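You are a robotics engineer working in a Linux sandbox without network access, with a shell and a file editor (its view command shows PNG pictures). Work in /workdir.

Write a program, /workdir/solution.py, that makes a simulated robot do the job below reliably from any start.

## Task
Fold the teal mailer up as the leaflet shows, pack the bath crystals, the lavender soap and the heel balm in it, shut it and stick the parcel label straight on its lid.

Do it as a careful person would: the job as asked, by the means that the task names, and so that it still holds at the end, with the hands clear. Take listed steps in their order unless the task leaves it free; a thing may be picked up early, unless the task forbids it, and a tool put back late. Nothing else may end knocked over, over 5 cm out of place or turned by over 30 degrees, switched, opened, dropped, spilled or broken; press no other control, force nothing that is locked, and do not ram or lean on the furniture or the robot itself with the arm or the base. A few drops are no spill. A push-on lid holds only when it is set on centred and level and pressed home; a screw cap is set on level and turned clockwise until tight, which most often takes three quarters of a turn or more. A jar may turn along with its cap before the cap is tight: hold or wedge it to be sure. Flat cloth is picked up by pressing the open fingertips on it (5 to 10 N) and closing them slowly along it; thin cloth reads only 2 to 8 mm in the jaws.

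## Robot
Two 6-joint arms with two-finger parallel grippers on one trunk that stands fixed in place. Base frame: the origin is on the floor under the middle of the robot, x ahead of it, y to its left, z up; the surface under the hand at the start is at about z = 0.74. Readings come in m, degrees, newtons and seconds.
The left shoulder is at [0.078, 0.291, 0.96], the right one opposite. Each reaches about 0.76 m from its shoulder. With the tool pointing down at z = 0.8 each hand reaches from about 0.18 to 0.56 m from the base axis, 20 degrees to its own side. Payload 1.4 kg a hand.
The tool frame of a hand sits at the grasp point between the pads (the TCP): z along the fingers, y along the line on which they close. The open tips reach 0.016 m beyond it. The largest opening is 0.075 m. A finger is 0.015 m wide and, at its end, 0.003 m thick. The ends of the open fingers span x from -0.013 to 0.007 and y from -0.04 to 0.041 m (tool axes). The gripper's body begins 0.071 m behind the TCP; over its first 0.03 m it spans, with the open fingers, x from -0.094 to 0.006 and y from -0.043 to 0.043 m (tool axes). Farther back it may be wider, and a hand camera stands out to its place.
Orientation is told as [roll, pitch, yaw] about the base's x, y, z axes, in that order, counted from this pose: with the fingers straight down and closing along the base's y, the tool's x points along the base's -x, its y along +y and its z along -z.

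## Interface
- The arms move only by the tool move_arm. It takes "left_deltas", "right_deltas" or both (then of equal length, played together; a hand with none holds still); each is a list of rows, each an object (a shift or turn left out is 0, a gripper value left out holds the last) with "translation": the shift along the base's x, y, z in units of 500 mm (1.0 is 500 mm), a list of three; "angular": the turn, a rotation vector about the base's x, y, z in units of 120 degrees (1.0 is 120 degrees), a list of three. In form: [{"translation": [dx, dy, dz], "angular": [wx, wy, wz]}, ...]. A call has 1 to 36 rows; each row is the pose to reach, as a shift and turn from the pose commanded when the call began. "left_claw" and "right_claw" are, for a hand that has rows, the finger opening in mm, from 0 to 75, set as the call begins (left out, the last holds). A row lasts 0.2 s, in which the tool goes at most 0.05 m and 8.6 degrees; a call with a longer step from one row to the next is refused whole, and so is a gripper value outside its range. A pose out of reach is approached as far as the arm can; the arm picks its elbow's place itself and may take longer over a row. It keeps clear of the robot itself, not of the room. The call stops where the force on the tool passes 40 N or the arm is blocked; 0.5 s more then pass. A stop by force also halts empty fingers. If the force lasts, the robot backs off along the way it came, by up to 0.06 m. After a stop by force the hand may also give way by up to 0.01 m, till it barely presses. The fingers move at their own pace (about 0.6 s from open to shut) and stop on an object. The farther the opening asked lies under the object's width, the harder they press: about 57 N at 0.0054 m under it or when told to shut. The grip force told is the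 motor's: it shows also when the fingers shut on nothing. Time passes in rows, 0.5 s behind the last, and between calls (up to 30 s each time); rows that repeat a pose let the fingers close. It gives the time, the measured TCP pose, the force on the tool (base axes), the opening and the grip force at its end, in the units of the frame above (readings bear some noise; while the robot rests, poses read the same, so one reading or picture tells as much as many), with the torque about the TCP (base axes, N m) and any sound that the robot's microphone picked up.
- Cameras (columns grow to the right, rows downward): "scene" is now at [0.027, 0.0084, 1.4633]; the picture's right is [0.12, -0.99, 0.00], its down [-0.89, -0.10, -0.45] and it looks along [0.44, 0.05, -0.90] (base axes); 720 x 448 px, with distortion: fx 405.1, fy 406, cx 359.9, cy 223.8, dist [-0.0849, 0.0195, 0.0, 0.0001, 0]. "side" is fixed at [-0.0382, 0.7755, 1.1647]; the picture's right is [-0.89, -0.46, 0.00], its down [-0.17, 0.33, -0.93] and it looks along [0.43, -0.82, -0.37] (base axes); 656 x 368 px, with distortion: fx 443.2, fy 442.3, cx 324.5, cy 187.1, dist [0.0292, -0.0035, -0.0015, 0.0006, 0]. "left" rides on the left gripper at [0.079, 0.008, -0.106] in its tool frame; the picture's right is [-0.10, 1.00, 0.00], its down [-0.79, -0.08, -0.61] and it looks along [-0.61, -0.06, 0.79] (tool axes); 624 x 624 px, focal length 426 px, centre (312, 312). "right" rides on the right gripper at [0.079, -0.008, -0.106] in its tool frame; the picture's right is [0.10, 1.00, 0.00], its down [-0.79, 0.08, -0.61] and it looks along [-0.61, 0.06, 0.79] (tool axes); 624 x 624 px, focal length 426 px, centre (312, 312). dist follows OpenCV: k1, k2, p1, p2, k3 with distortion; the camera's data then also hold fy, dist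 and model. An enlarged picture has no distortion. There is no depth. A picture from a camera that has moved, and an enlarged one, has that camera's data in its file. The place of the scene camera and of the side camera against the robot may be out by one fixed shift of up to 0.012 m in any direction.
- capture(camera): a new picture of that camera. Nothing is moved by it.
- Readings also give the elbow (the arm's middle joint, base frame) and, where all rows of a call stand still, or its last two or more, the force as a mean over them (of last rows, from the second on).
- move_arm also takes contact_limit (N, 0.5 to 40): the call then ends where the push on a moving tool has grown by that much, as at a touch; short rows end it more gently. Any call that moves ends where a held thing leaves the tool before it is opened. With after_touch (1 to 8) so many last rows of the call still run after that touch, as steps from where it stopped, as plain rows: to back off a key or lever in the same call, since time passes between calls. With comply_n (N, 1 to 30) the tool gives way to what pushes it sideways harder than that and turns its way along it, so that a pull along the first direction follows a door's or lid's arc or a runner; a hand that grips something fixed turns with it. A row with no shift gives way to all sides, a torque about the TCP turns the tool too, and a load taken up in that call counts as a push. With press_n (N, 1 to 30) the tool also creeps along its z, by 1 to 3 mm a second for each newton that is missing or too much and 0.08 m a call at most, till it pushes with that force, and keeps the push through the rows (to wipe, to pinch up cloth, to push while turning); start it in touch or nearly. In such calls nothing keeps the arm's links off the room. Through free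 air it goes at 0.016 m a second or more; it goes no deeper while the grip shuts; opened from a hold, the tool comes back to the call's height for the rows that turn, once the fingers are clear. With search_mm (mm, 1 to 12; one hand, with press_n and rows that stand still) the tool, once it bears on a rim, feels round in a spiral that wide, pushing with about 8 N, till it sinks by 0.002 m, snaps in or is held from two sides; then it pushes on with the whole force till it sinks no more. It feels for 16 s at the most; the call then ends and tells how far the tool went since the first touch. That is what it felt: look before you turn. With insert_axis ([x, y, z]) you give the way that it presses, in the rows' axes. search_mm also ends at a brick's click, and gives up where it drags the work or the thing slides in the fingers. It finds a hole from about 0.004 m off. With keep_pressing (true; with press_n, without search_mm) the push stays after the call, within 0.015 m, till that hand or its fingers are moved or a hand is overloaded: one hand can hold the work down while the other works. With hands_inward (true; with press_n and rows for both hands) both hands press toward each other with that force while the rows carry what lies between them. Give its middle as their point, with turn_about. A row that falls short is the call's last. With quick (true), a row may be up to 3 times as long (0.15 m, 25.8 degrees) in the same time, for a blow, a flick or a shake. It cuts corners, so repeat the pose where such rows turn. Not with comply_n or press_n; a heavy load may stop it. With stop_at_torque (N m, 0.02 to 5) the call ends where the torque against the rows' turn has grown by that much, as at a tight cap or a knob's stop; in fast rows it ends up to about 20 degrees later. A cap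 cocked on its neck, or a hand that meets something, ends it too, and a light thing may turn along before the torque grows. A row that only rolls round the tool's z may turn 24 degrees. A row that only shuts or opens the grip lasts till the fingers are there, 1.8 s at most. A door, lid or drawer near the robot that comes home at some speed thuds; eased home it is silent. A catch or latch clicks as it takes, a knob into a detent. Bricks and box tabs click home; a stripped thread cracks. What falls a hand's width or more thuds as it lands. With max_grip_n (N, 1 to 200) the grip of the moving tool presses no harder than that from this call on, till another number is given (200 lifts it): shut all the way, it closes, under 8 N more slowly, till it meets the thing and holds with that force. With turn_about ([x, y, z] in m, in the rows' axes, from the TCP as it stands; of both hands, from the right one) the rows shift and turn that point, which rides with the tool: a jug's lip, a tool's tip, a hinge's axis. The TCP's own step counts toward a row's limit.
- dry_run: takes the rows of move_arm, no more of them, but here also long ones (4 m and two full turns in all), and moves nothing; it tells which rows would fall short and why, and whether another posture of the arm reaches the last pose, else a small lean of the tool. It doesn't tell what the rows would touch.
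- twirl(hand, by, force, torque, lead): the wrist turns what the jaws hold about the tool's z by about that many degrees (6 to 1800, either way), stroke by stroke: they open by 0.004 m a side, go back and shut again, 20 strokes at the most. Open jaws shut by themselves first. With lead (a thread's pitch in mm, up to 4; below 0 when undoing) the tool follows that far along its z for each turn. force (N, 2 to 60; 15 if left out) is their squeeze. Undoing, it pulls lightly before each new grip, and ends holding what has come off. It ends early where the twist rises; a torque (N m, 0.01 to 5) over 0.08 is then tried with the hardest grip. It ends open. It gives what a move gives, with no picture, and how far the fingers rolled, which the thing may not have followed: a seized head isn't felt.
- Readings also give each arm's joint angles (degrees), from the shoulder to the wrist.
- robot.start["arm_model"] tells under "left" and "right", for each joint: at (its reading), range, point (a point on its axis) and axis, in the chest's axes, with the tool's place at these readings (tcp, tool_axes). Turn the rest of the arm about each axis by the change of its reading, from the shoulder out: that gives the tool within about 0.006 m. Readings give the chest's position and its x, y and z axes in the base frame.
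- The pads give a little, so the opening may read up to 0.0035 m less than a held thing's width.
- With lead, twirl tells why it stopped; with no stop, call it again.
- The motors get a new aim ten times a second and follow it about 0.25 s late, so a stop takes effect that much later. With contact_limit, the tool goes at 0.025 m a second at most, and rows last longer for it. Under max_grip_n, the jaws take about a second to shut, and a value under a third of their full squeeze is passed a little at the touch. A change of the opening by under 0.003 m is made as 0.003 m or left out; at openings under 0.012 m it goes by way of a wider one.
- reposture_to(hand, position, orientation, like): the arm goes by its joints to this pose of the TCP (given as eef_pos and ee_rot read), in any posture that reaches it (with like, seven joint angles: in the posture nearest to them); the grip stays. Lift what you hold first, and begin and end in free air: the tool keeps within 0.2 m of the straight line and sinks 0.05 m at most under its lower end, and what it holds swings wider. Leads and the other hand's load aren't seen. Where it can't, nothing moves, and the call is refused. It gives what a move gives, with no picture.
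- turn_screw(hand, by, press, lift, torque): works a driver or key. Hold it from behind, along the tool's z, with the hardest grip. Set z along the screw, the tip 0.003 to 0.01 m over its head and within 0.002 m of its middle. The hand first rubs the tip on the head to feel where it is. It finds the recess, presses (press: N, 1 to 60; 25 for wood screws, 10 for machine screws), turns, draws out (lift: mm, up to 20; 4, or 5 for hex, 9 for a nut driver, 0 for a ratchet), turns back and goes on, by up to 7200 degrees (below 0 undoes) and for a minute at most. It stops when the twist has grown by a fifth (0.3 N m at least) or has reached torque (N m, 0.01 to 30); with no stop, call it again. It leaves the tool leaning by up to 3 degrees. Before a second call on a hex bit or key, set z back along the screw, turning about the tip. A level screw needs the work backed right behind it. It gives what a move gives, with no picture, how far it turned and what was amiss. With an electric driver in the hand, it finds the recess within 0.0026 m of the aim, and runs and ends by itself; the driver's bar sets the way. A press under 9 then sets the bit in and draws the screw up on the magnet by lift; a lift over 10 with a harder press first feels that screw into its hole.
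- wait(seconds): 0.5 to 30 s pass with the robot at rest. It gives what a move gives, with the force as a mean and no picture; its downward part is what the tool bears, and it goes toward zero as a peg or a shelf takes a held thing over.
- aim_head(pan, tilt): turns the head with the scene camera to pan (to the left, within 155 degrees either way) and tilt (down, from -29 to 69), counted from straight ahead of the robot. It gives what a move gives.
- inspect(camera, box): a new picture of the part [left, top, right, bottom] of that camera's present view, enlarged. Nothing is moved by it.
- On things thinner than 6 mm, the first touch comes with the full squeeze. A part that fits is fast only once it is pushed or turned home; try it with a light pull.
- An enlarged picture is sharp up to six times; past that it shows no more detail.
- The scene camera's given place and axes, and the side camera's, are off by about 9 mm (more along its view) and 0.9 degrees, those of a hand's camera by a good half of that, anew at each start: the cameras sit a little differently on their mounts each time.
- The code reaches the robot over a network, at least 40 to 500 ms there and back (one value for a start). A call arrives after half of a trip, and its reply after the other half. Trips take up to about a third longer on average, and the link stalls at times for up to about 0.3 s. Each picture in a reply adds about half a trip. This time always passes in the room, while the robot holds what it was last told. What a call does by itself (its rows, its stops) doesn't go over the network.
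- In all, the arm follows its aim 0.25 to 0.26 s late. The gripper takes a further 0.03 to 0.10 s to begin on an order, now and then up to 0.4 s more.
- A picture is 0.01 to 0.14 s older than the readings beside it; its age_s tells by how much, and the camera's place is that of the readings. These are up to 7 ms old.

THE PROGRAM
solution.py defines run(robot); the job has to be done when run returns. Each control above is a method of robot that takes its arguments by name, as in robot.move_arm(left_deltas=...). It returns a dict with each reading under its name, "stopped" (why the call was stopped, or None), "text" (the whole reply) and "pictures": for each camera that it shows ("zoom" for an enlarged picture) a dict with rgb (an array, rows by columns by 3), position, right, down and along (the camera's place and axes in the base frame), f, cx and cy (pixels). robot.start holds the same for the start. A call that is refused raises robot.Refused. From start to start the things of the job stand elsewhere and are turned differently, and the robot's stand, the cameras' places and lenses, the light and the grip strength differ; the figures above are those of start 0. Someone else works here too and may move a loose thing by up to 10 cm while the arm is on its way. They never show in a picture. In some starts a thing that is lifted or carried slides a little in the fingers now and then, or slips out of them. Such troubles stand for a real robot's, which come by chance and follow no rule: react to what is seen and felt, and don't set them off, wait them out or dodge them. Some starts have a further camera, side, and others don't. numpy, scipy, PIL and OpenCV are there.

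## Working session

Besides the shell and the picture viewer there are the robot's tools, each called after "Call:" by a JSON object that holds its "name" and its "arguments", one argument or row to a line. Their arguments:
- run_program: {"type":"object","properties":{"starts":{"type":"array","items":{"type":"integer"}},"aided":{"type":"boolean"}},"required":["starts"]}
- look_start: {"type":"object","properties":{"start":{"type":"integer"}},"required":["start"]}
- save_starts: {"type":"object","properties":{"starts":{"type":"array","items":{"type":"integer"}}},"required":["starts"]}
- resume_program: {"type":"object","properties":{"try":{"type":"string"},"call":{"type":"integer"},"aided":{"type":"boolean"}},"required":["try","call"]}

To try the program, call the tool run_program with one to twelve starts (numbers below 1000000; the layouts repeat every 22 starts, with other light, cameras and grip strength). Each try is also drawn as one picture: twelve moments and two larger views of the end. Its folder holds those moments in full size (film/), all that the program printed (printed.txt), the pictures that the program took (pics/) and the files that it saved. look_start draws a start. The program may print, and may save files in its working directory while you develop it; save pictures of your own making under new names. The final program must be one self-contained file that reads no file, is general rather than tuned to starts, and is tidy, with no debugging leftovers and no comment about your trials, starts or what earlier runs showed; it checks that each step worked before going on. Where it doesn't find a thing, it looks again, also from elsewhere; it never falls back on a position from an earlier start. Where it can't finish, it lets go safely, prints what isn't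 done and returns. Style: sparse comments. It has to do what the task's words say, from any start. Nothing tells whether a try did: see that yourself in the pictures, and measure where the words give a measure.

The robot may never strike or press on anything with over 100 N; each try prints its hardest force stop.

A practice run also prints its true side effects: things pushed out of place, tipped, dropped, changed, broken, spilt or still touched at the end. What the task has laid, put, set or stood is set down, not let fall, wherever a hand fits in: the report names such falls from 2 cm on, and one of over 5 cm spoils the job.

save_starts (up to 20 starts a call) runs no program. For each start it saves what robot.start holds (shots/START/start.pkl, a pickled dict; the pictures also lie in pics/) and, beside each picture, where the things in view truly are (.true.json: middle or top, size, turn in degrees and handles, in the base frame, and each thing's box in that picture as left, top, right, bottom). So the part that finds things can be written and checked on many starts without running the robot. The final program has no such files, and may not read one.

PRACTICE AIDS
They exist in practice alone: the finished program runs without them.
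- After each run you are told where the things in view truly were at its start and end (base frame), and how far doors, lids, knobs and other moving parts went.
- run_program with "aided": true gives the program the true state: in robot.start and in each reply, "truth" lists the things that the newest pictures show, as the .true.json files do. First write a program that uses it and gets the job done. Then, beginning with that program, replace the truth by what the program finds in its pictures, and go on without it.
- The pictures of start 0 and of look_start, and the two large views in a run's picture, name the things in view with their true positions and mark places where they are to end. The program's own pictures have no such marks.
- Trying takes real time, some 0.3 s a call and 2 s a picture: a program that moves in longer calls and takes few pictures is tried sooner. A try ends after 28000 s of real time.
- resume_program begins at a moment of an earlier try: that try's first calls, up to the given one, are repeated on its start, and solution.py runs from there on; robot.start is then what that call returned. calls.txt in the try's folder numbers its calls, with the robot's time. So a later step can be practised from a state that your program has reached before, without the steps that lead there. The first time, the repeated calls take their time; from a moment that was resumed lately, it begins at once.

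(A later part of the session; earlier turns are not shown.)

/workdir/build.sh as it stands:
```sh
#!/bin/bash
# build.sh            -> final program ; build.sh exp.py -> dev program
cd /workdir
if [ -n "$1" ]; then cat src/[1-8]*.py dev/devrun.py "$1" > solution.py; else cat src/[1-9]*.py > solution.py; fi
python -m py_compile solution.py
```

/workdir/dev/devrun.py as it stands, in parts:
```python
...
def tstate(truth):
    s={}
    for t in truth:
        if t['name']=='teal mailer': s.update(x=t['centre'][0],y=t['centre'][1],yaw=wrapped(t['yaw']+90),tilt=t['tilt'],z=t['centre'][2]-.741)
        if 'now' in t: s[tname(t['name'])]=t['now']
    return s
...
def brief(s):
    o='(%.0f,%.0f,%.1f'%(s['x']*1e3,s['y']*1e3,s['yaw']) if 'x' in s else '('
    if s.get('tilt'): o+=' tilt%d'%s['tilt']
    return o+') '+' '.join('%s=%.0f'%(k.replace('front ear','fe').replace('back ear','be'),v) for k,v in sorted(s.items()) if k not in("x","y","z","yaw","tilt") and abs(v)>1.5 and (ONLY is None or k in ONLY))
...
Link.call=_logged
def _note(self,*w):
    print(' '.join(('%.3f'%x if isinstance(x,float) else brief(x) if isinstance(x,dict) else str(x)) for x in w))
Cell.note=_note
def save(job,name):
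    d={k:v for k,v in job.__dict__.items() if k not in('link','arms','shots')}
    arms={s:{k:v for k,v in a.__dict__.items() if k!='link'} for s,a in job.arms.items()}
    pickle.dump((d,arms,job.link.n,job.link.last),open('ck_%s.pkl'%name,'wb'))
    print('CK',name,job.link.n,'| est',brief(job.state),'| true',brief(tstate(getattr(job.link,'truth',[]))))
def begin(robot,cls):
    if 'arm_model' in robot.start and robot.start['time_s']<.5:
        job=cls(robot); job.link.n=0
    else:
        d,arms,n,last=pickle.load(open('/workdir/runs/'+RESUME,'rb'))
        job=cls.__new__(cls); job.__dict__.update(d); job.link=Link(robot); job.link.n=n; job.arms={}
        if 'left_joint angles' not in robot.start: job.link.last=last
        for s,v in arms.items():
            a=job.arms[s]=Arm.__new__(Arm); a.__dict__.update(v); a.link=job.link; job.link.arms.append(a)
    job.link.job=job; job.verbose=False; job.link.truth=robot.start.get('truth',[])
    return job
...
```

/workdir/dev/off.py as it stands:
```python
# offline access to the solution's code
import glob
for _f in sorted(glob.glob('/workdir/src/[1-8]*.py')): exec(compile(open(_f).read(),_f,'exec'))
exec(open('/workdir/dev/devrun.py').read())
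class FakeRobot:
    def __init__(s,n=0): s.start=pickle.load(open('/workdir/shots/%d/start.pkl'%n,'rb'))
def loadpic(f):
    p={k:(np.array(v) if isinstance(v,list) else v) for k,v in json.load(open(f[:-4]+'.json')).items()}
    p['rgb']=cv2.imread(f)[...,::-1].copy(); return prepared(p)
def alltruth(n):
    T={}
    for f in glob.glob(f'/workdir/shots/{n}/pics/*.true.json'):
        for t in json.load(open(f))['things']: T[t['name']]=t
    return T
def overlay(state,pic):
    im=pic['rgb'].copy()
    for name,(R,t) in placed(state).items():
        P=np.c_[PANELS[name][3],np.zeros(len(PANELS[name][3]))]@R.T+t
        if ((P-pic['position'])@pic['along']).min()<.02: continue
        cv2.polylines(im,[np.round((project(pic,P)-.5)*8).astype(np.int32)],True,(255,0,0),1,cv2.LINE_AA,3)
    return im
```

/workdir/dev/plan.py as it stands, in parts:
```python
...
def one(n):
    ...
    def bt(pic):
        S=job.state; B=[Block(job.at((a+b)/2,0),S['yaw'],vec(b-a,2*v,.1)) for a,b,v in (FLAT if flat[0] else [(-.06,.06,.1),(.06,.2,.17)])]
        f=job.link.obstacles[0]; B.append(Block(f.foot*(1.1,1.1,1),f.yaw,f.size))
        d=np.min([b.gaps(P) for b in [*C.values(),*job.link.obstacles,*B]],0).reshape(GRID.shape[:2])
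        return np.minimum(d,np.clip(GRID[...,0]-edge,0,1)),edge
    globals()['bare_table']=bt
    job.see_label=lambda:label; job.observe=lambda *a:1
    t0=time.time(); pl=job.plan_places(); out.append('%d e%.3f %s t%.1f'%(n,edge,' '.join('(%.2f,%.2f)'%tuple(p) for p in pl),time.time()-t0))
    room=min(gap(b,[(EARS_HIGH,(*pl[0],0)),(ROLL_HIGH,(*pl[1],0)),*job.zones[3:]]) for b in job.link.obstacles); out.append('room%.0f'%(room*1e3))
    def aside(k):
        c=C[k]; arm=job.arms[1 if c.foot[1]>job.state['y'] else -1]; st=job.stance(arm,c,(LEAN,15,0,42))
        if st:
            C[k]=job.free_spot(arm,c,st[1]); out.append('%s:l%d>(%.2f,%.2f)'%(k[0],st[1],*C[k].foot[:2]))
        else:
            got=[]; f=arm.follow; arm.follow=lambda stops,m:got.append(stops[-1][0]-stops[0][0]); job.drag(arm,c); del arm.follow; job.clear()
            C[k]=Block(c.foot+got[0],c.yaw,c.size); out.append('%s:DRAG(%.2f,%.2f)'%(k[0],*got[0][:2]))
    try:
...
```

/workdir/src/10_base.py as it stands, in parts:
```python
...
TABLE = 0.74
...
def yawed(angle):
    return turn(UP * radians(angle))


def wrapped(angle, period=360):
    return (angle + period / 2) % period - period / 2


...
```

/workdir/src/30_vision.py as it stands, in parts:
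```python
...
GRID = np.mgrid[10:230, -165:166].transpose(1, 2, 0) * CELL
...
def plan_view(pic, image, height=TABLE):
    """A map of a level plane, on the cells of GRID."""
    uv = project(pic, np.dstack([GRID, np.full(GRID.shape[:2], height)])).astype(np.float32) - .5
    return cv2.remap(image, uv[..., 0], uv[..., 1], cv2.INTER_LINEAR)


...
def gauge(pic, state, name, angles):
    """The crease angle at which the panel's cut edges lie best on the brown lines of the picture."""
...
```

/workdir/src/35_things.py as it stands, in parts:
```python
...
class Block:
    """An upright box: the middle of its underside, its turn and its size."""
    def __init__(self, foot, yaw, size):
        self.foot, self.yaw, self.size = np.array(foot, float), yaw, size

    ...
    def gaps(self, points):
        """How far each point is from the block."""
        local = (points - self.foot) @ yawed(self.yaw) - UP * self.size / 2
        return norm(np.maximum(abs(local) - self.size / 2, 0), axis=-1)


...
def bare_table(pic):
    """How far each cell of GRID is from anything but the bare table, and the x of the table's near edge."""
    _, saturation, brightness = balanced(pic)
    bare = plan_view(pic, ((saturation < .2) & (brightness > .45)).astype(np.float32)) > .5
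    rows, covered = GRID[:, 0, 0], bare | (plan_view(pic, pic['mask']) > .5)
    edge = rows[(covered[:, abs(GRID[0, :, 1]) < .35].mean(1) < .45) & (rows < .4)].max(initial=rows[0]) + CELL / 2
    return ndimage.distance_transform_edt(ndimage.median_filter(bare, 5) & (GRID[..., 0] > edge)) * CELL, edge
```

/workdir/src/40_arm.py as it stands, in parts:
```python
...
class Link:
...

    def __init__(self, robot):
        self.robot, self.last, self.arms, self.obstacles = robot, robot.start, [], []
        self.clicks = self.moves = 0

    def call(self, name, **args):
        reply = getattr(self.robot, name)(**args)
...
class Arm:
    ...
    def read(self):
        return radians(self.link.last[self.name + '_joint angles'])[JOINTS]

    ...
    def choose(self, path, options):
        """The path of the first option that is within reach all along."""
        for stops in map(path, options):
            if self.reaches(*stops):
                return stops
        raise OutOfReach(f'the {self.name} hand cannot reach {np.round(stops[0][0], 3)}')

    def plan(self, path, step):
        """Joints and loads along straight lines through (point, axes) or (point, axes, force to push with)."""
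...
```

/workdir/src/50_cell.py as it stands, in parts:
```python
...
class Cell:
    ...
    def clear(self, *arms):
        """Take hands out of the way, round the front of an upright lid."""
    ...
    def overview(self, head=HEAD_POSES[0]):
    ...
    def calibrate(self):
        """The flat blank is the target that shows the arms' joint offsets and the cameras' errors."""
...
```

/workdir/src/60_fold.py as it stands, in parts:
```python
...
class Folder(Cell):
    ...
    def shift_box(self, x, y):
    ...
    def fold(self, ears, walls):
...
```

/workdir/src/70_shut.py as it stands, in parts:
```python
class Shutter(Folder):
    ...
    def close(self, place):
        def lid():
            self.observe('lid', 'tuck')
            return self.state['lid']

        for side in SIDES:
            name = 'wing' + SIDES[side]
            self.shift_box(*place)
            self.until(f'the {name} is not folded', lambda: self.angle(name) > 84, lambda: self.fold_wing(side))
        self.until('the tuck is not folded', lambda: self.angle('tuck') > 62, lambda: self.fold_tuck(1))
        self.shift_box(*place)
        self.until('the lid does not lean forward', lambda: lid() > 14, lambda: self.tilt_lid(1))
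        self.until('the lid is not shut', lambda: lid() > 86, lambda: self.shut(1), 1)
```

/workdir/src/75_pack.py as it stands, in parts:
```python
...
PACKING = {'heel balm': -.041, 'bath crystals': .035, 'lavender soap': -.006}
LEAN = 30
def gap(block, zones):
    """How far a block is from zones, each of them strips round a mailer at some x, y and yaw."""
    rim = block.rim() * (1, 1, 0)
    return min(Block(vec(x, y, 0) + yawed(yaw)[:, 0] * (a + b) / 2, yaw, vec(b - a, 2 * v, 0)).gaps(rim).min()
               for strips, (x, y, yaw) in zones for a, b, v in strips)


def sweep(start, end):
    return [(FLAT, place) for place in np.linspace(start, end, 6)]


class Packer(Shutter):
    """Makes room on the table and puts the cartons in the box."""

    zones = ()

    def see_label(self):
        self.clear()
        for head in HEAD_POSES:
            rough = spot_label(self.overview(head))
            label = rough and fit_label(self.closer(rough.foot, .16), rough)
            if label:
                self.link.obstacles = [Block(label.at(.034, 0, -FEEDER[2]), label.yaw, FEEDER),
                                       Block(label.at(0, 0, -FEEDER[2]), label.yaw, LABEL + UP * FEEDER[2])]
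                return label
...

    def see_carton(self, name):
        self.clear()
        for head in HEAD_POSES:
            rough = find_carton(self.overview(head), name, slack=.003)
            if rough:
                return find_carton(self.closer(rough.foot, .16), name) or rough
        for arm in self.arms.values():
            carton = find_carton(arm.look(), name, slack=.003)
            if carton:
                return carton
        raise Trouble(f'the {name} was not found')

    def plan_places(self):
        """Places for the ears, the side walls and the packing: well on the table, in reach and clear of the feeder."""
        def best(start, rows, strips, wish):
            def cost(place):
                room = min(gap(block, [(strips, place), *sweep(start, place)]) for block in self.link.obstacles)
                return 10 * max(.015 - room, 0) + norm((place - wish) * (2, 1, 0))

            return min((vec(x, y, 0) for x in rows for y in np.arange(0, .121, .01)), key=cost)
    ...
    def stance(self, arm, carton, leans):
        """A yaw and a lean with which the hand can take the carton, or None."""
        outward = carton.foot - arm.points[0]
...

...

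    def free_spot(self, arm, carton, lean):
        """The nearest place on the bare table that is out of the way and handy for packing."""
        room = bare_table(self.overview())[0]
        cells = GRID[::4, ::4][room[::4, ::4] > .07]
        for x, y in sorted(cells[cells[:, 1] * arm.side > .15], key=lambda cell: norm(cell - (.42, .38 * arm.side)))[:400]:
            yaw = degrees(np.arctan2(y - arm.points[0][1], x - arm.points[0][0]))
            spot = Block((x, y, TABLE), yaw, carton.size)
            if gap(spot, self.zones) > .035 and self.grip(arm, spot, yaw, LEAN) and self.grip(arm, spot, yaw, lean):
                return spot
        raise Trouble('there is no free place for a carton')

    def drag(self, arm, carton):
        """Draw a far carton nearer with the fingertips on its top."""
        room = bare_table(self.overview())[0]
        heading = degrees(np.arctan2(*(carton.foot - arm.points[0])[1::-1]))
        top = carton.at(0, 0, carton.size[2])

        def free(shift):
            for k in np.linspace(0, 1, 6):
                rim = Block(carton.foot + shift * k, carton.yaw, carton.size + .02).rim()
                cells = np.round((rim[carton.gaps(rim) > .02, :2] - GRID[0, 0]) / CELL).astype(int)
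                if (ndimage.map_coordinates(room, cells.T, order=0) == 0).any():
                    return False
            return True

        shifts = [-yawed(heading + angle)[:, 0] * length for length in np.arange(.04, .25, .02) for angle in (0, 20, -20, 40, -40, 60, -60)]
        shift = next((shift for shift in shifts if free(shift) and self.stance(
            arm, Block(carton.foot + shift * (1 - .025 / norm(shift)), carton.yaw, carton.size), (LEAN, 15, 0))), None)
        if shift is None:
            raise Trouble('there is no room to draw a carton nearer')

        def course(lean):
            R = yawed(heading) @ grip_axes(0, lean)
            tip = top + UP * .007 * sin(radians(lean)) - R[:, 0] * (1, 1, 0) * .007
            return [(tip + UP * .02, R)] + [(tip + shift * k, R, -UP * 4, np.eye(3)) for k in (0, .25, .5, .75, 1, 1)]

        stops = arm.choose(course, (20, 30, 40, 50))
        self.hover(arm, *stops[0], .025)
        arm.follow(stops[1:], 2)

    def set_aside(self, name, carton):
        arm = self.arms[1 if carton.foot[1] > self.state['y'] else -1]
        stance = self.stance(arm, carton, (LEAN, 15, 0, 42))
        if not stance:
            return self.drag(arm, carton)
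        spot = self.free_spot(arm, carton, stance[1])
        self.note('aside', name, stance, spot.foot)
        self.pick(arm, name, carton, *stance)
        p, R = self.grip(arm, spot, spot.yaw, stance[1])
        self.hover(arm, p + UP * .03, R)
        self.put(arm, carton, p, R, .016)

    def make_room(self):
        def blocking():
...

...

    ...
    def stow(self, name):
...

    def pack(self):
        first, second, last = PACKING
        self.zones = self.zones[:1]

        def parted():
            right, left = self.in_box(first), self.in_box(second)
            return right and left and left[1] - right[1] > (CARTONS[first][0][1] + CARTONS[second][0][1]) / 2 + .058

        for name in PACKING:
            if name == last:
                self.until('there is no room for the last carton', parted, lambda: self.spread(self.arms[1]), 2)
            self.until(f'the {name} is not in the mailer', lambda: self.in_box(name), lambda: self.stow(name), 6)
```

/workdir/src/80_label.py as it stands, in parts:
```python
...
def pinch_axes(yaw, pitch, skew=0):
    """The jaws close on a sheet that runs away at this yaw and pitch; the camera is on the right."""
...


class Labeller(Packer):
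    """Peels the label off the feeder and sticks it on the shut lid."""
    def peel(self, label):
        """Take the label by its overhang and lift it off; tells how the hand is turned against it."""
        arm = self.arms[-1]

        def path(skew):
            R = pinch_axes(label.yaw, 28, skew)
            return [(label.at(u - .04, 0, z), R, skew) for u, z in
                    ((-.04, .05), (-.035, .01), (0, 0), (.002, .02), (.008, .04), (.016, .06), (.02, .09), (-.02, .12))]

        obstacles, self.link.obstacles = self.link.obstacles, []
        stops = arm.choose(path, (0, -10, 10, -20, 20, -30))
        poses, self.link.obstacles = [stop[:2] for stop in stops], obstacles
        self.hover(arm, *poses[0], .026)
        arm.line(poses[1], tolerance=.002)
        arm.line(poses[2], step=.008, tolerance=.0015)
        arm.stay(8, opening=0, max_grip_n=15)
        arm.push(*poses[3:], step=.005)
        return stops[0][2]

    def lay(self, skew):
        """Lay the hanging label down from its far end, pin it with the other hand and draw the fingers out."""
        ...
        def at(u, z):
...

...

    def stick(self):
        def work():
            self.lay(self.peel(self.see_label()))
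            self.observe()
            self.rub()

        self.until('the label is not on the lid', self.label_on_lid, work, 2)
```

```bash
cd /workdir && python3 - <<'E'
p='/workdir/src/80_label.py'; s=open(p).read()
s=s.replace('''        def path(skew):
            R = pinch_axes(label.yaw, 28, skew)
            return [(label.at(u - .04, 0, z), R, skew) for u, z in''','''        def path(stance):
            R = pinch_axes(label.yaw, *stance)
            return [(label.at(u - .04, 0, z), R, stance[1]) for u, z in''')
s=s.replace("arm.choose(path, (0, -10, 10, -20, 20, -30))","arm.choose(path, [(pitch, skew) for skew in (0, -10, 10, -20, 20, -28) for pitch in (28, 34, 22)])")
open(p,'w').write(s)
p='/workdir/src/75_pack.py'; s=open(p).read()
s=s.replace('''                room = min(gap(block, [(strips, place), *sweep(start, place)]) for block in self.link.obstacles)
                return 10 * max(.015 - room, 0) + norm((place - wish) * (2, 1, 0))
''','''                tight = [max(.015 - gap(block, zones), 0) for block in self.link.obstacles for zones in ([(strips, place)], sweep(start, place)[2:])]
                return 15 * sum(tight) + norm((place - wish) * (2, 1, 0))
''')
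open(p,'w').write(s)
p='/workdir/dev/plan.py'; s=open(p).read()
s=s.replace(",*job.zones[3:]]) for b in job.link.obstacles); out.append('room%.0f'%(room*1e3))","]) for b in job.link.obstacles); out.append('room%.0f'%(room*1e3)+' sw'+','.join('%.0f'%(1e3*min(gap(b,[z]) for b in job.link.obstacles)) for z in job.zones[3:9]))")
open(p,'w').write(s)
E
cat > src/90_run.py <<'E'


def run(robot):
    job = Labeller(robot)
    todo = ['fold the mailer', 'pack the cartons', 'shut the lid', 'stick the label on']
    try:
        job.calibrate()
        ears, walls, box = job.plan_places()
        job.make_room()
        for step in (lambda: job.fold(ears, walls), lambda: job.pack(box), lambda: job.close(box), lambda: job.stick(box)):
            step()
            todo.pop(0)
        job.clear()
    except (Trouble, robot.Refused) as trouble:
        print(f'Stopped: {trouble}. Not done: {", ".join(todo)}.')
        job.give_up()
E
python3 - <<'E'
p='/workdir/src/75_pack.py'; s=open(p).read()
s=s.replace("def pack(self):","def pack(self, place):").replace('''        for name in PACKING:
            if name == last''','''        for name in PACKING:
            self.shift_box(*place)
            if name == last''')
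open(p,'w').write(s)
p='/workdir/src/80_label.py'; s=open(p).read()
s=s.replace("def stick(self):","def stick(self, place):").replace('''            self.lay(self.peel''','''            self.shift_box(*place)
            self.lay(self.peel''')
open(p,'w').write(s)
p='/workdir/dev/devrun.py'; s=open(p).read()
s=s.replace("pickle.dump((d,arms,job.link.n,job.link.last),","d['_link']=dict(obstacles=job.link.obstacles,moves=job.link.moves); d['view']=None; d['taken']=(d['taken'][0],-1)\n    pickle.dump((d,arms,job.link.n,job.link.last),")
s=s.replace("job.link.n=n; job.arms={}","job.link.n=n; job.arms={}; job.link.__dict__.update(d.get('_link',{}))")
s=s.replace('''def _note(self,*w):
    print(' '.join(('%.3f'%x if isinstance(x,float) else brief(x) if isinstance(x,dict) else str(x)) for x in w))''','''def _note(self,*w):
    if w[0] in QUIET: return
    T=tstate(getattr(self.link,'truth',[])); extra=''
    if w[0] in('observe','track'):
        if T and 'x' in T:
            S=self.state; e=(S['x']-T['x'],S['y']-T['y'],wrapped(S['yaw']-T['yaw']))
            if np.hypot(*e[:2])<.004 and abs(e[2])<2 and w[2]>.72: return
            w=(w[0],brief({k:S[k] for k in('x','y','yaw')}),w[2],'TRUE',T)
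        else:
            if w[2]>.72: return
    if w[0]=='angle': extra='true %s @(%.0f,%.0f,%.0f)'%(T.get(w[1]),self.state['x']*1e3,self.state['y']*1e3,self.state['yaw'])
    if w[0]=='TROUBLE': extra=brief(T)
    print(getattr(self.link,'n',0),' '.join(('%.3f'%x if isinstance(x,float) else brief(x) if isinstance(x,dict) else str(x)) for x in w),extra)
QUIET=['survey']''')
s=s.replace("def save(job,name):","def save(job,name):\n    job.ck=name")
s+='''
def things(job):
    for t in job.link.truth:
        if t['name'] in CARTONS or t['name']=='parcel label':
            print('   T',t['name'],np.round((np.array(t['centre'])-job.at(0,0))@yawed(job.state['yaw'])*1e3),round(t['yaw']-job.state['yaw']),t['tilt'])
def whole(robot,stop=None,verbose=()):
    job=begin(robot,Labeller); t0=time.time()
    def prep(): job.places=job.plan_places(); job.make_room()
    steps=[('cal',job.calibrate),('room',prep),('fold',lambda:job.fold(*job.places[:2])),('pack',lambda:job.pack(job.places[2])),
           ('close',lambda:job.close(job.places[2])),('stick',lambda:job.stick(job.places[2]))]
    names=[s[0] for s in steps]; done=getattr(job,'stage',-1)
    try:
        for i,(name,f) in enumerate(steps):
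            if i<=done: continue
            job.verbose=name in verbose
            f(); job.stage=i; save(job,name)
            if name in('pack','stick'): things(job)
            if name==stop: break
        print('DONE',job.link.n,'t=%.0f'%job.link.last['time_s'],'real %.0f'%(time.time()-t0))
    except (Trouble,robot.Refused) as e:
        print('FAILED',job.link.n,repr(e),brief(tstate(job.link.truth))); print(''.join(traceback.format_tb(e.__traceback__)[-4:])[-900:]); things(job)
'''
open(p,'w').write(s)
E
cat > dev/e.py <<'E'
def run(robot): whole(robot)
E
./build.sh dev/e.py; python3 dev/plan.py 2>&1 | tail -22 | cut -c1-170
```

```text
0 e0.214 (0.39,0.02) (0.38,0.02) (0.39,0.00) t0.4 room17 sw105,93,82,72,62,54 h:l0>(0.39,-0.40) b:l30>(0.52,0.40) | skew0
1 e0.290 (0.39,0.02) (0.38,0.02) (0.39,0.00) t0.4 room95 sw64,82,98,106,113,121 l:l30>(0.42,0.43) h:l30>(0.46,-0.42) b:l30>(0.49,0.35) | skew0
2 e0.258 (0.40,0.02) (0.39,0.02) (0.39,0.00) t0.4 room67 sw1,33,66,82,96,110 l:l30>(0.42,0.41) | skew0
3 e0.278 (0.38,0.02) (0.37,0.02) (0.39,0.00) t0.5 room47 sw48,68,88,103,92,82 h:l30>(0.41,-0.40) | skew0
4 e0.334 (0.42,0.02) (0.41,0.02) (0.40,0.00) t0.3 room61 sw134,126,112,111,107,61 h:l30>(0.42,-0.39) b:l30>(0.41,0.41) | skew0
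5 e0.242 (0.39,0.02) (0.37,0.04) (0.39,0.00) t0.5 room15 sw130,127,124,122,119,117 l:l30>(0.46,0.40) h:l30>(0.33,-0.37) | skew0
6 e0.266 (0.41,0.03) (0.40,0.03) (0.39,0.00) t0.4 room19 sw67,77,89,99,104,78 h:l30>(0.42,-0.39) | l:DRAG(-0.08,0.00) skew0
7 e0.270 (0.38,0.02) (0.37,0.02) (0.39,0.00) t0.4 room44 sw97,102,111,120,105,89 b:l30>(0.36,0.43) | skew0
8 e0.222 (0.38,0.12) (0.37,0.12) (0.39,0.00) t0.5 room10 sw0,1,14,30,47,64 l:l30>(0.52,0.40) b:l30>(0.46,0.49) | skew0
9 e0.258 (0.40,0.02) (0.39,0.02) (0.39,0.00) t0.4 room34 sw127,115,103,91,78,66 h:l30>(0.42,-0.39) | skew-20
10 e0.254 (0.39,0.02) (0.38,0.02) (0.39,0.00) t0.5 room69 sw138,134,130,128,127,127 l:l30>(0.46,0.46) h:l30>(0.41,-0.39) | skew0
11 e0.254 (0.39,0.02) (0.38,0.02) (0.39,0.00) t0.4 room116 sw0,21,50,80,112,144 b:l30>(0.42,0.41) | skew0
12 e0.246 (0.39,0.10) (0.36,0.10) (0.39,0.00) t0.6 room19 sw29,47,65,76,68,62 l:l30>(0.42,0.49) h:l30>(0.42,-0.39) | skew0
13 e0.218 (0.39,0.02) (0.38,0.02) (0.39,0.00) t0.7 room27 sw22,33,45,56,68,81 l:l30>(0.42,0.41) | skew0
14 e0.218 (0.38,0.04) (0.37,0.04) (0.39,0.00) t0.8 room17 sw54,57,59,61,63,66 | skew0
15 e0.266 (0.41,0.02) (0.40,0.02) (0.39,0.00) t0.5 room59 sw143,136,129,121,114,106 h:l30>(0.42,-0.39) | skew0
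16 e0.298 (0.39,0.02) (0.38,0.02) (0.39,0.00) t0.4 room48 sw101,96,92,89,86,84 h:l30>(0.42,-0.40) l:l30>(0.42,0.41) | b:DRAG(-0.08,-0.01) skew0
17 e0.218 (0.39,0.02) (0.38,0.02) (0.39,0.00) t0.5 room36 sw132,123,114,103,92,81 h:l30>(0.42,-0.39) | skew-20
18 e0.254 (0.39,0.12) (0.38,0.12) (0.39,0.00) t0.4 room12 sw19,31,42,42,36,30 h:l30>(0.42,-0.39) l:l30>(0.52,0.41) | b:l42>(0.41,0.38) skew0
19 e0.274 (0.38,0.02) (0.37,0.02) (0.39,0.00) t0.4 room35 sw76,76,80,75,58,41 l:l30>(0.47,0.38) b:l30>(0.36,0.41) | skew0
```

Call:
{"name": "run_program", "arguments": {
  "starts": [0],
  "aided": true
}}

```text
start 0: the program crashed; ended at 186 s after 120 calls; force stops 0; side effects: none; picture: runs/077_start0/film.png
truly, at the start (base frame, m): teal mailer middle [0.345, 0.034, 0.741], turned -94.0 degrees; bath crystals middle [0.48, 0.276, 0.748], turned -140.0 degrees; teal mailer inside top [0.349, 0.034, 0.743], turned -94.0 degrees; lavender soap middle [0.407, 0.4, 0.748], turned 60.0 degrees; heel balm middle [0.299, -0.25, 0.748], turned -10.0 degrees; parcel label middle [0.506, -0.308, 0.815], turned -117.0 degrees; teal mailer right front ear middle [0.249, -0.081, 0.741], turned to -0.0 degrees (shut 90.0, open 0.0); teal mailer right outer wall middle [0.338, -0.096, 0.741], turned to -0.0 degrees (shut 90.0, open 0.0); teal mailer right wall top middle [0.335, -0.13, 0.741], turned to 0.0 degrees (shut 90.0, open 0.0); teal mailer front wall middle [0.255, 0.04, 0.741], turned to 0.0 degrees (shut 90.0, open 0.0); teal mailer left front ear middle [0.264, 0.161, 0.741], turned to -0.0 degrees (shut 90.0, open 0.0); teal mailer left outer wall middle [0.353, 0.164, 0.741], turned to -0.0 degrees (shut 90.0, open 0.0); teal mailer right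 inner wall middle [0.333, -0.165, 0.741], turned to 0.0 degrees (shut 90.0, open 0.0); teal mailer left wall top middle [0.356, 0.199, 0.741], turned to 0.0 degrees (shut 90.0, open 0.0); teal mailer left inner wall middle [0.358, 0.233, 0.741], turned to 0.0 degrees (shut 90.0, open 0.0); teal mailer right back ear middle [0.427, -0.092, 0.741], turned to 0.0 degrees (shut 90.0, open 0.0)
truly, at the end (base frame, m): teal mailer middle [0.345, 0.034, 0.741], turned -94.0 degrees; bath crystals middle [0.476, 0.428, 0.759], turned -163.0 degrees; teal mailer inside top [0.349, 0.034, 0.743], turned -94.0 degrees; lavender soap middle [0.412, 0.401, 0.748], turned 59.0 degrees; heel balm middle [0.406, -0.406, 0.748], turned -17.0 degrees; parcel label middle [0.506, -0.308, 0.815], turned -117.0 degrees; teal mailer left inner wall middle [0.358, 0.233, 0.741], turned to 0.0 degrees (shut 90.0, open 0.0); teal mailer left wall top middle [0.356, 0.199, 0.741], turned to 0.0 degrees (shut 90.0, open 0.0); teal mailer left front ear middle [0.264, 0.161, 0.741], turned to -0.0 degrees (shut 90.0, open 0.0); label feeder middle [0.536, -0.324, 0.777], turned -117.0 degrees; teal mailer right inner wall middle [0.333, -0.165, 0.741], turned to 0.0 degrees (shut 90.0, open 0.0); teal mailer left outer wall middle [0.353, 0.164, 0.741], turned to -0.0 degrees (shut 90.0, open 0.0); teal mailer right wall top middle [0.335, -0.13, 0.741], turned to 0.0 degrees (shut 90.0, open 0.0); teal mailer left back ear middle [0.442, 0.15, 0.741], turned to 0.0 degrees (shut 90.0, open 0.0); teal mailer right outer wall middle [0.338, -0.096, 0.741], turned to -0.0 degrees (shut 90.0, open 0.0); teal mailer right front ear middle [0.249, -0.081, 0.741], turned to -0.0 degrees (shut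 90.0, open 0.0)
truly, parts that move: teal mailer right front ear turns from 90 (shut) to 0 (open) degrees: -0 at the start, -0 to -0 on the way, -0 at the end; teal mailer right outer wall turns from 90 (shut) to 0 (open) degrees: -0 at the start, -0 to -0 on the way, -0 at the end; teal mailer right wall top turns from 90 (shut) to 0 (open) degrees: 0 at the start, 0 to 0 on the way, 0 at the end; teal mailer front wall turns from 90 (shut) to 0 (open) degrees: 0 at the start, 0 to 0 on the way, 0 at the end; teal mailer left front ear turns from 90 (shut) to 0 (open) degrees: -0 at the start, -0 to -0 on the way, -0 at the end; teal mailer left outer wall turns from 90 (shut) to 0 (open) degrees: -0 at the start, -0 to -0 on the way, -0 at the end; teal mailer right inner wall turns from 90 (shut) to 0 (open) degrees: 0 at the start, 0 to 0 on the way, 0 at the end; teal mailer left wall top turns from 90 (shut) to 0 (open) degrees: 0 at the start, 0 to 0 on the way, 0 at the end
8 adjust 0.175 
11 adjust 0.307 
14 adjust 0.321 
17 adjust 0.379 
23 adjust 0.413 
26 adjust 0.470 
29 adjust 0.501 
33 adjust 0.515 
36 adjust 0.516 
39 adjust 0.526 
42 adjust 0.531 
45 adjust 0.547 
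48 adjust 0.556 
51 adjust 0.571 
54 adjust 0.616 
55 adjust 0.616 
CK cal 56 | est (344,35,-3.1)  | true (345,34,-4.0) 
57 places 0.222 [0.39 0.02 0.  ] [0.38 0.02 0.  ] [0.39 0.   0.  ] 
63 aside heel balm (np.float64(350.9443386691444), 0) [ 0.408 -0.404  0.74 ] 
66 pick heel balm [ 0.3    -0.2483  0.74  ] 170.944 [-0.0033 -0.0008  0.    ] 170.493 
89 aside bath crystals (np.float64(40.93425612738111), 30) [0.456 0.428 0.74 ] 
92 pick bath crystals [0.4763 0.2771 0.74  ] 40.934 [-0.0007  0.0022  0.    ] 40.669 
Traceback (most recent call last):
  File "solution.py", line 1711, in run
    def run(robot): whole(robot)
                    ~~~~~^^^^^^^
  File "solution.py", line 1705, in whole
    f(); job.stage=i; save(job,name)
                      ~~~~^^^^^^^^^^
  File "solution.py", line 1672, in save
    pickle.dump((d,arms,job.link.n,job.link.last),open('ck_%s.pkl'%name,'wb'))
    ~~~~~~~~~~~^^^^^^^^^^^^^^^^^^^^^^^^^^^^^^^^^^^^^^^^^^^^^^^^^^^^^^^^^^^^^^^
_pickle.PicklingError: Can't pickle <class '<run_path>.Block'>: import of module '<run_path>' failed
```

```bash
cd /workdir && ls runs/077_start0/pics | grep -v json | tail -16 | tr '\n' ' ' && wc -l src/*.py && cat > dev/t.py <<'E'
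exec(open('/workdir/dev/off.py').read())
fs=sorted(glob.glob('/workdir/runs/077_start0/pics/*_scene.png')); print(fs)
pic=loadpic(fs[-2]); room,e=bare_table(pic)
a=plan_view(pic,pic['rgb'])[::-1,::-1]; b=cv2.cvtColor((room.clip(0,.1)*2550).astype(np.uint8)[::-1,::-1],cv2.COLOR_GRAY2RGB)
cv2.imwrite('/workdir/pics/m.png',cv2.resize(np.hstack([a,b])[...,::-1],None,fx=2,fy=2))
E
python3 dev/t.py
```

```text
085_right.png 105_scene.png 106_zoom.png 107_zoom.png 108_zoom.png 109_zoom.png 110_zoom.png 111_zoom.png 115_left.png 133_scene.png 134_zoom.png 135_zoom.png 138_scene.png 141_scene.png 144_scene.png 145_left.png    66 src/10_base.py
   85 src/20_blank.py
  165 src/30_vision.py
  115 src/35_things.py
  270 src/40_arm.py
  213 src/50_cell.py
  266 src/60_fold.py
  138 src/70_shut.py
  217 src/75_pack.py
   82 src/80_label.py
   16 src/90_run.py
 1633 total
['/workdir/runs/077_start0/pics/000_scene.png', '/workdir/runs/077_start0/pics/006_scene.png', '/workdir/runs/077_start0/pics/074_scene.png', '/workdir/runs/077_start0/pics/105_scene.png', '/workdir/runs/077_start0/pics/133_scene.png', '/workdir/runs/077_start0/pics/138_scene.png', '/workdir/runs/077_start0/pics/141_scene.png', '/workdir/runs/077_start0/pics/144_scene.png']
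```

View /workdir/pics/m.png

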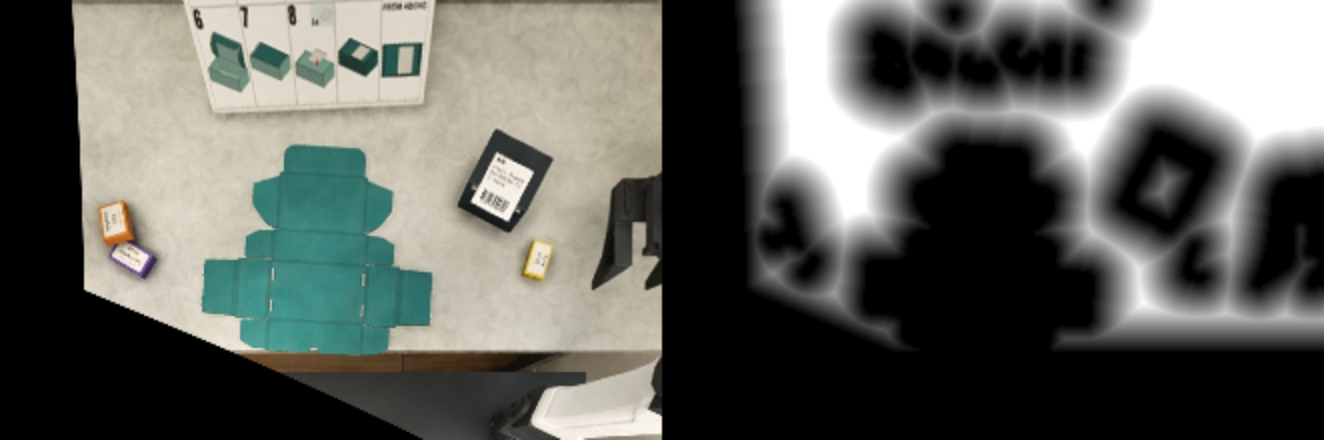

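```bash
cd /workdir && python3 - <<'E'
p='/workdir/src/75_pack.py'; s=open(p).read()
s=s.replace('''    zones = ()

''','''    def __init__(self, robot):
        super().__init__(robot)
        self.zones, self.loose = [], list(PACKING)

''')
s=s.replace('''    def free_spot(self, arm, carton, lean):
        """The nearest place on the bare table that is out of the way and handy for packing."""
        room = bare_table(self.overview())[0]
''','''    def room_for(self, name):
        """How far each cell of GRID is from the table's rim and from the things on it."""
        cells = np.dstack([GRID, np.full(GRID.shape[:2], TABLE)])
        blocks = self.link.obstacles + [self.see_carton(other) for other in self.loose if other != name]
        return np.min([bare_table(self.overview())[0], *(block.gaps(cells) for block in blocks)], 0)

    def free_spot(self, arm, carton, lean, room):
        """The nearest place on the bare table that is out of the way and handy for packing."""
''')
s=s.replace('''    def drag(self, arm, carton):
        """Draw a far carton nearer with the fingertips on its top."""
        room = bare_table(self.overview())[0]
''','''    def drag(self, arm, carton, room):
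        """Draw a far carton nearer with the fingertips on its top."""
''')
s=s.replace('''        stance = self.stance(arm, carton, (LEAN, 15, 0, 42))
        if not stance:
            return self.drag(arm, carton)
        spot = self.free_spot(arm, carton, stance[1])''','''        stance, room = self.stance(arm, carton, (LEAN, 15, 0, 42)), self.room_for(name)
        if not stance:
            return self.drag(arm, carton, room)
        spot = self.free_spot(arm, carton, stance[1], room)''')
s=s.replace('''lambda: self.stow(name), 6)
''','''lambda: self.stow(name), 6)
            self.loose.remove(name)
''')
# cache of sightings while nothing has moved
s=s.replace('''    def see_carton(self, name):
        self.clear()
        for head in HEAD_POSES:''','''    def see_carton(self, name):
        self.clear()
        if (name, self.link.moves) not in self.sightings:
            self.sightings[name, self.link.moves] = self.seek_carton(name)
        return self.sightings[name, self.link.moves]

    def seek_carton(self, name):
        for head in HEAD_POSES:''')
s=s.replace("self.zones, self.loose = [], list(PACKING)","self.zones, self.loose, self.sightings = [], list(PACKING), {}")
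open(p,'w').write(s)
p='/workdir/src/35_things.py'; s=open(p).read()
s=s.replace("ndimage.median_filter(bare, 5)","ndimage.median_filter(bare, 3)")
open(p,'w').write(s)
p='/workdir/dev/devrun.py'; s=open(p).read()
s=s.replace("d['_link']=dict(obstacles=job.link.obstacles,moves=job.link.moves);","d['_link']=dict(obstacles=[(b.foot,b.yaw,b.size) for b in job.link.obstacles],moves=job.link.moves); d['sightings']={};")
s=s.replace("job.link.__dict__.update(d.get('_link',{}))","job.link.__dict__.update(d.get('_link',{})); job.link.obstacles=[Block(*b) for b in job.link.obstacles]")
s=s.replace("QUIET=['survey']","QUIET=['survey','adjust']")
open(p,'w').write(s)
p='/workdir/dev/plan.py'; s=open(p).read()
s=s.replace("job.free_spot(arm,c,st[1])","job.free_spot(arm,c,st[1],bt(0)[0])").replace("job.drag(arm,c)","job.drag(arm,c,bt(0)[0])")
open(p,'w').write(s)
E
./build.sh dev/e.py
```

```text
(no output)
```

Call:
{"name": "resume_program", "arguments": {
  "try": "077_start0",
  "call": 0,
  "aided": true
}}

```text
refused: call: 1 to 120 in that try
```

Call:
{"name": "run_program", "arguments": {
  "starts": [0],
  "aided": true
}}

```text
start 0: the program ran to its end; ended at 1046 s after 441 calls; force stops 0; side effects: gift box right back ear is still touched; gift box left inner is still touched; picture: runs/078_start0/film.png
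truly, at the start (base frame, m): teal mailer middle [0.345, 0.034, 0.741], turned -94.0 degrees; bath crystals middle [0.48, 0.276, 0.748], turned -140.0 degrees; teal mailer inside top [0.349, 0.034, 0.743], turned -94.0 degrees; lavender soap middle [0.407, 0.4, 0.748], turned 60.0 degrees; heel balm middle [0.299, -0.25, 0.748], turned -10.0 degrees; parcel label middle [0.506, -0.308, 0.815], turned -117.0 degrees; teal mailer right front ear middle [0.249, -0.081, 0.741], turned to -0.0 degrees (shut 90.0, open 0.0); teal mailer right outer wall middle [0.338, -0.096, 0.741], turned to -0.0 degrees (shut 90.0, open 0.0); teal mailer right wall top middle [0.335, -0.13, 0.741], turned to 0.0 degrees (shut 90.0, open 0.0); teal mailer front wall middle [0.255, 0.04, 0.741], turned to 0.0 degrees (shut 90.0, open 0.0); teal mailer left front ear middle [0.264, 0.161, 0.741], turned to -0.0 degrees (shut 90.0, open 0.0); teal mailer left outer wall middle [0.353, 0.164, 0.741], turned to -0.0 degrees (shut 90.0, open 0.0); teal mailer right inner wall middle [0.333, -0.165, 0.741], turned to 0.0 degrees (shut 90.0, open 0.0); teal mailer left wall top middle [0.356, 0.199, 0.741], turned to 0.0 degrees (shut 90.0, open 0.0); teal mailer left inner wall middle [0.358, 0.233, 0.741], turned to 0.0 degrees (shut 90.0, open 0.0); teal mailer right back ear middle [0.427, -0.092, 0.741], turned to 0.0 degrees (shut 90.0, open 0.0)
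truly, at the end (base frame, m): teal mailer middle [0.388, 0.022, 0.742], turned -89.0 degrees; bath crystals middle [0.523, 0.408, 0.748], turned -167.0 degrees; teal mailer inside top [0.392, 0.022, 0.743], turned -89.0 degrees; lavender soap middle [0.407, 0.4, 0.748], turned 60.0 degrees; heel balm middle [0.41, -0.407, 0.748], turned -17.0 degrees; parcel label middle [0.506, -0.308, 0.815], turned -117.0 degrees; teal mailer left inner wall middle [0.386, 0.116, 0.809], turned to 67.9 degrees (shut 90.0, open 0.0); teal mailer right back ear middle [0.423, -0.072, 0.773], turned to 91.6 degrees (shut 90.0, open 0.0); teal mailer left wall top middle [0.386, 0.148, 0.802], turned to 41.2 degrees (shut 90.0, open 0.0); teal mailer right front ear middle [0.352, -0.073, 0.775], turned to 90.6 degrees (shut 90.0, open 0.0); teal mailer right outer wall middle [0.389, -0.108, 0.742], turned to 0.7 degrees (shut 90.0, open 0.0); teal mailer left outer wall middle [0.386, 0.135, 0.77], turned to 63.0 degrees (shut 90.0, open 0.0); teal mailer left back ear middle [0.421, 0.118, 0.774], turned to 89.5 degrees (shut 90.0, open 0.0); teal mailer left front ear middle [0.349, 0.117, 0.775], turned to 88.6 degrees (shut 90.0, open 0.0); teal mailer left lid wing middle [0.451, 0.133, 0.863], turned to 0.4 degrees (shut 90.0, open 0.0); teal mailer right wall top middle [0.39, -0.143, 0.742], turned to 0.7 degrees (shut 90.0, open 0.0)
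truly, parts that move: teal mailer right front ear turns from 90 (shut) to 0 (open) degrees: -0 at the start, -12.1 to 151.8 on the way, 90.6 at the end; teal mailer right outer wall turns from 90 (shut) to 0 (open) degrees: -0 at the start, -0.1 to 1.4 on the way, 0.7 at the end; teal mailer right wall top turns from 90 (shut) to 0 (open) degrees: 0 at the start, 0 to 5.2 on the way, 0.7 at the end; teal mailer front wall turns from 90 (shut) to 0 (open) degrees: 0 at the start, 0 to 140.7 on the way, 81.1 at the end; teal mailer left front ear turns from 90 (shut) to 0 (open) degrees: -0 at the start, -12.1 to 151.4 on the way, 88.6 at the end; teal mailer left outer wall turns from 90 (shut) to 0 (open) degrees: -0 at the start, -0.1 to 90.9 on the way, 63 at the end; teal mailer right inner wall turns from 90 (shut) to 0 (open) degrees: 0 at the start, 0 to 38.2 on the way, 13.8 at the end; teal mailer left wall top turns from 90 (shut) to 0 (open) degrees: 0 at the start, 0 to 74.7 on the way, 41.2 at the end
CK cal 56 | est (344,35,-3.1)  | true (345,34,-4.0) 
57 places 0.222 [0.39 0.02 0.  ] [0.38 0.02 0.  ] [0.39 0.   0.  ] 
60 aside heel balm (np.float64(350.8665224040716), 0) [ 0.408 -0.404  0.74 ] 
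63 pick heel balm [ 0.2998 -0.2484  0.74  ] 170.867 [-0.0027 -0.0013  0.    ] 170.453 
85 aside bath crystals (np.float64(40.748577205957325), 30) [0.52  0.412 0.74 ] 
88 pick bath crystals [0.4764 0.2769 0.74  ] 40.749 [-0.001   0.0018  0.    ] 40.730 
CK room 108 | est (344,35,-3.1)  | true (345,34,-4.0) 
124 angle front 0.903 true None @(384,22,-0)
135 pry front 2 3 
138 angle front 16.107 true None @(386,21,-1)
168 angle front 50.000 true None @(389,23,-2)
195 angle front 84.000 true None @(389,23,-2)
195 angle front earL -0.797 true -1.1 @(389,23,-2)
221 angle front earL 92.000 true 90.6 @(389,24,-2)
221 angle front earR -0.140 true -1.1 @(389,24,-2)
247 angle front earR 92.000 true 90.9 @(389,23,-2)
247 angle back earL -0.903 true 0.4 @(389,23,-2)
255 pry back earL 2 2 
258 angle back earL 14.978 true 15.8 @(390,26,-2)
289 angle back earL 92.000 true 93.4 @(390,26,-2)
289 angle back earR -1.335 true None @(390,26,-2)
297 pry back earR 2 2 
300 angle back earR 16.199 true None @(390,24,-2)
331 angle back earR 96.000 true None @(390,24,-2)
345 angle innerL -0.701 true -0.0 @(388,22,-1)
353 pry innerL 2 2 
356 angle innerL 13.123 true 13.3 @(388,25,-1)
356 angle innerR -0.988 true 0.0 @(388,25,-1)
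364 pry innerR 2 2 
367 angle innerR 12.323 true 13.8 @(388,21,-1)
398 track (388,21,-0.5)  0.622 TRUE (389,20,-1.0) back=85 beL=89 beR=91 front=81 feR=91 innerR=14 
421 seat 0.009 0 
426 seat 0.009 0 
431 seat 0.009 0 
436 seat 0.009 0 
FAILED 441 Trouble('the tabs of a side wall did not click home') (388,22,1.0) beL=90 beR=92 feL=89 feR=91 innerL=68 outerL=63 topL=41
  File "solution.py", line 1717, in whole
    f(); job.stage=i; save(job,name)
    ~^^
  File "solution.py", line 1710, in <lambda>
    steps=[('cal',job.calibrate),('room',prep),('fold',lambda:job.fold(*job.places[:2])),('pack',lambda:job.pack(job.places[2])),
                                                              ~~~~~~~~^^^^^^^^^^^^^^^^^
  File "solution.py", line 1170, in fold
    self.roll(1)
    ~~~~~~~~~^^^
  File "solution.py", line 1126, in roll
    raise Trouble('the tabs of a side wall did not click home')

   T bath crystals [131. 388.   8.] -167 0
   T lavender soap [ 15. 379.   8.] 60 0
   T heel balm [  25. -428.    8.] -17 0
   T parcel label [ 120. -328.   75.] -117 0
```

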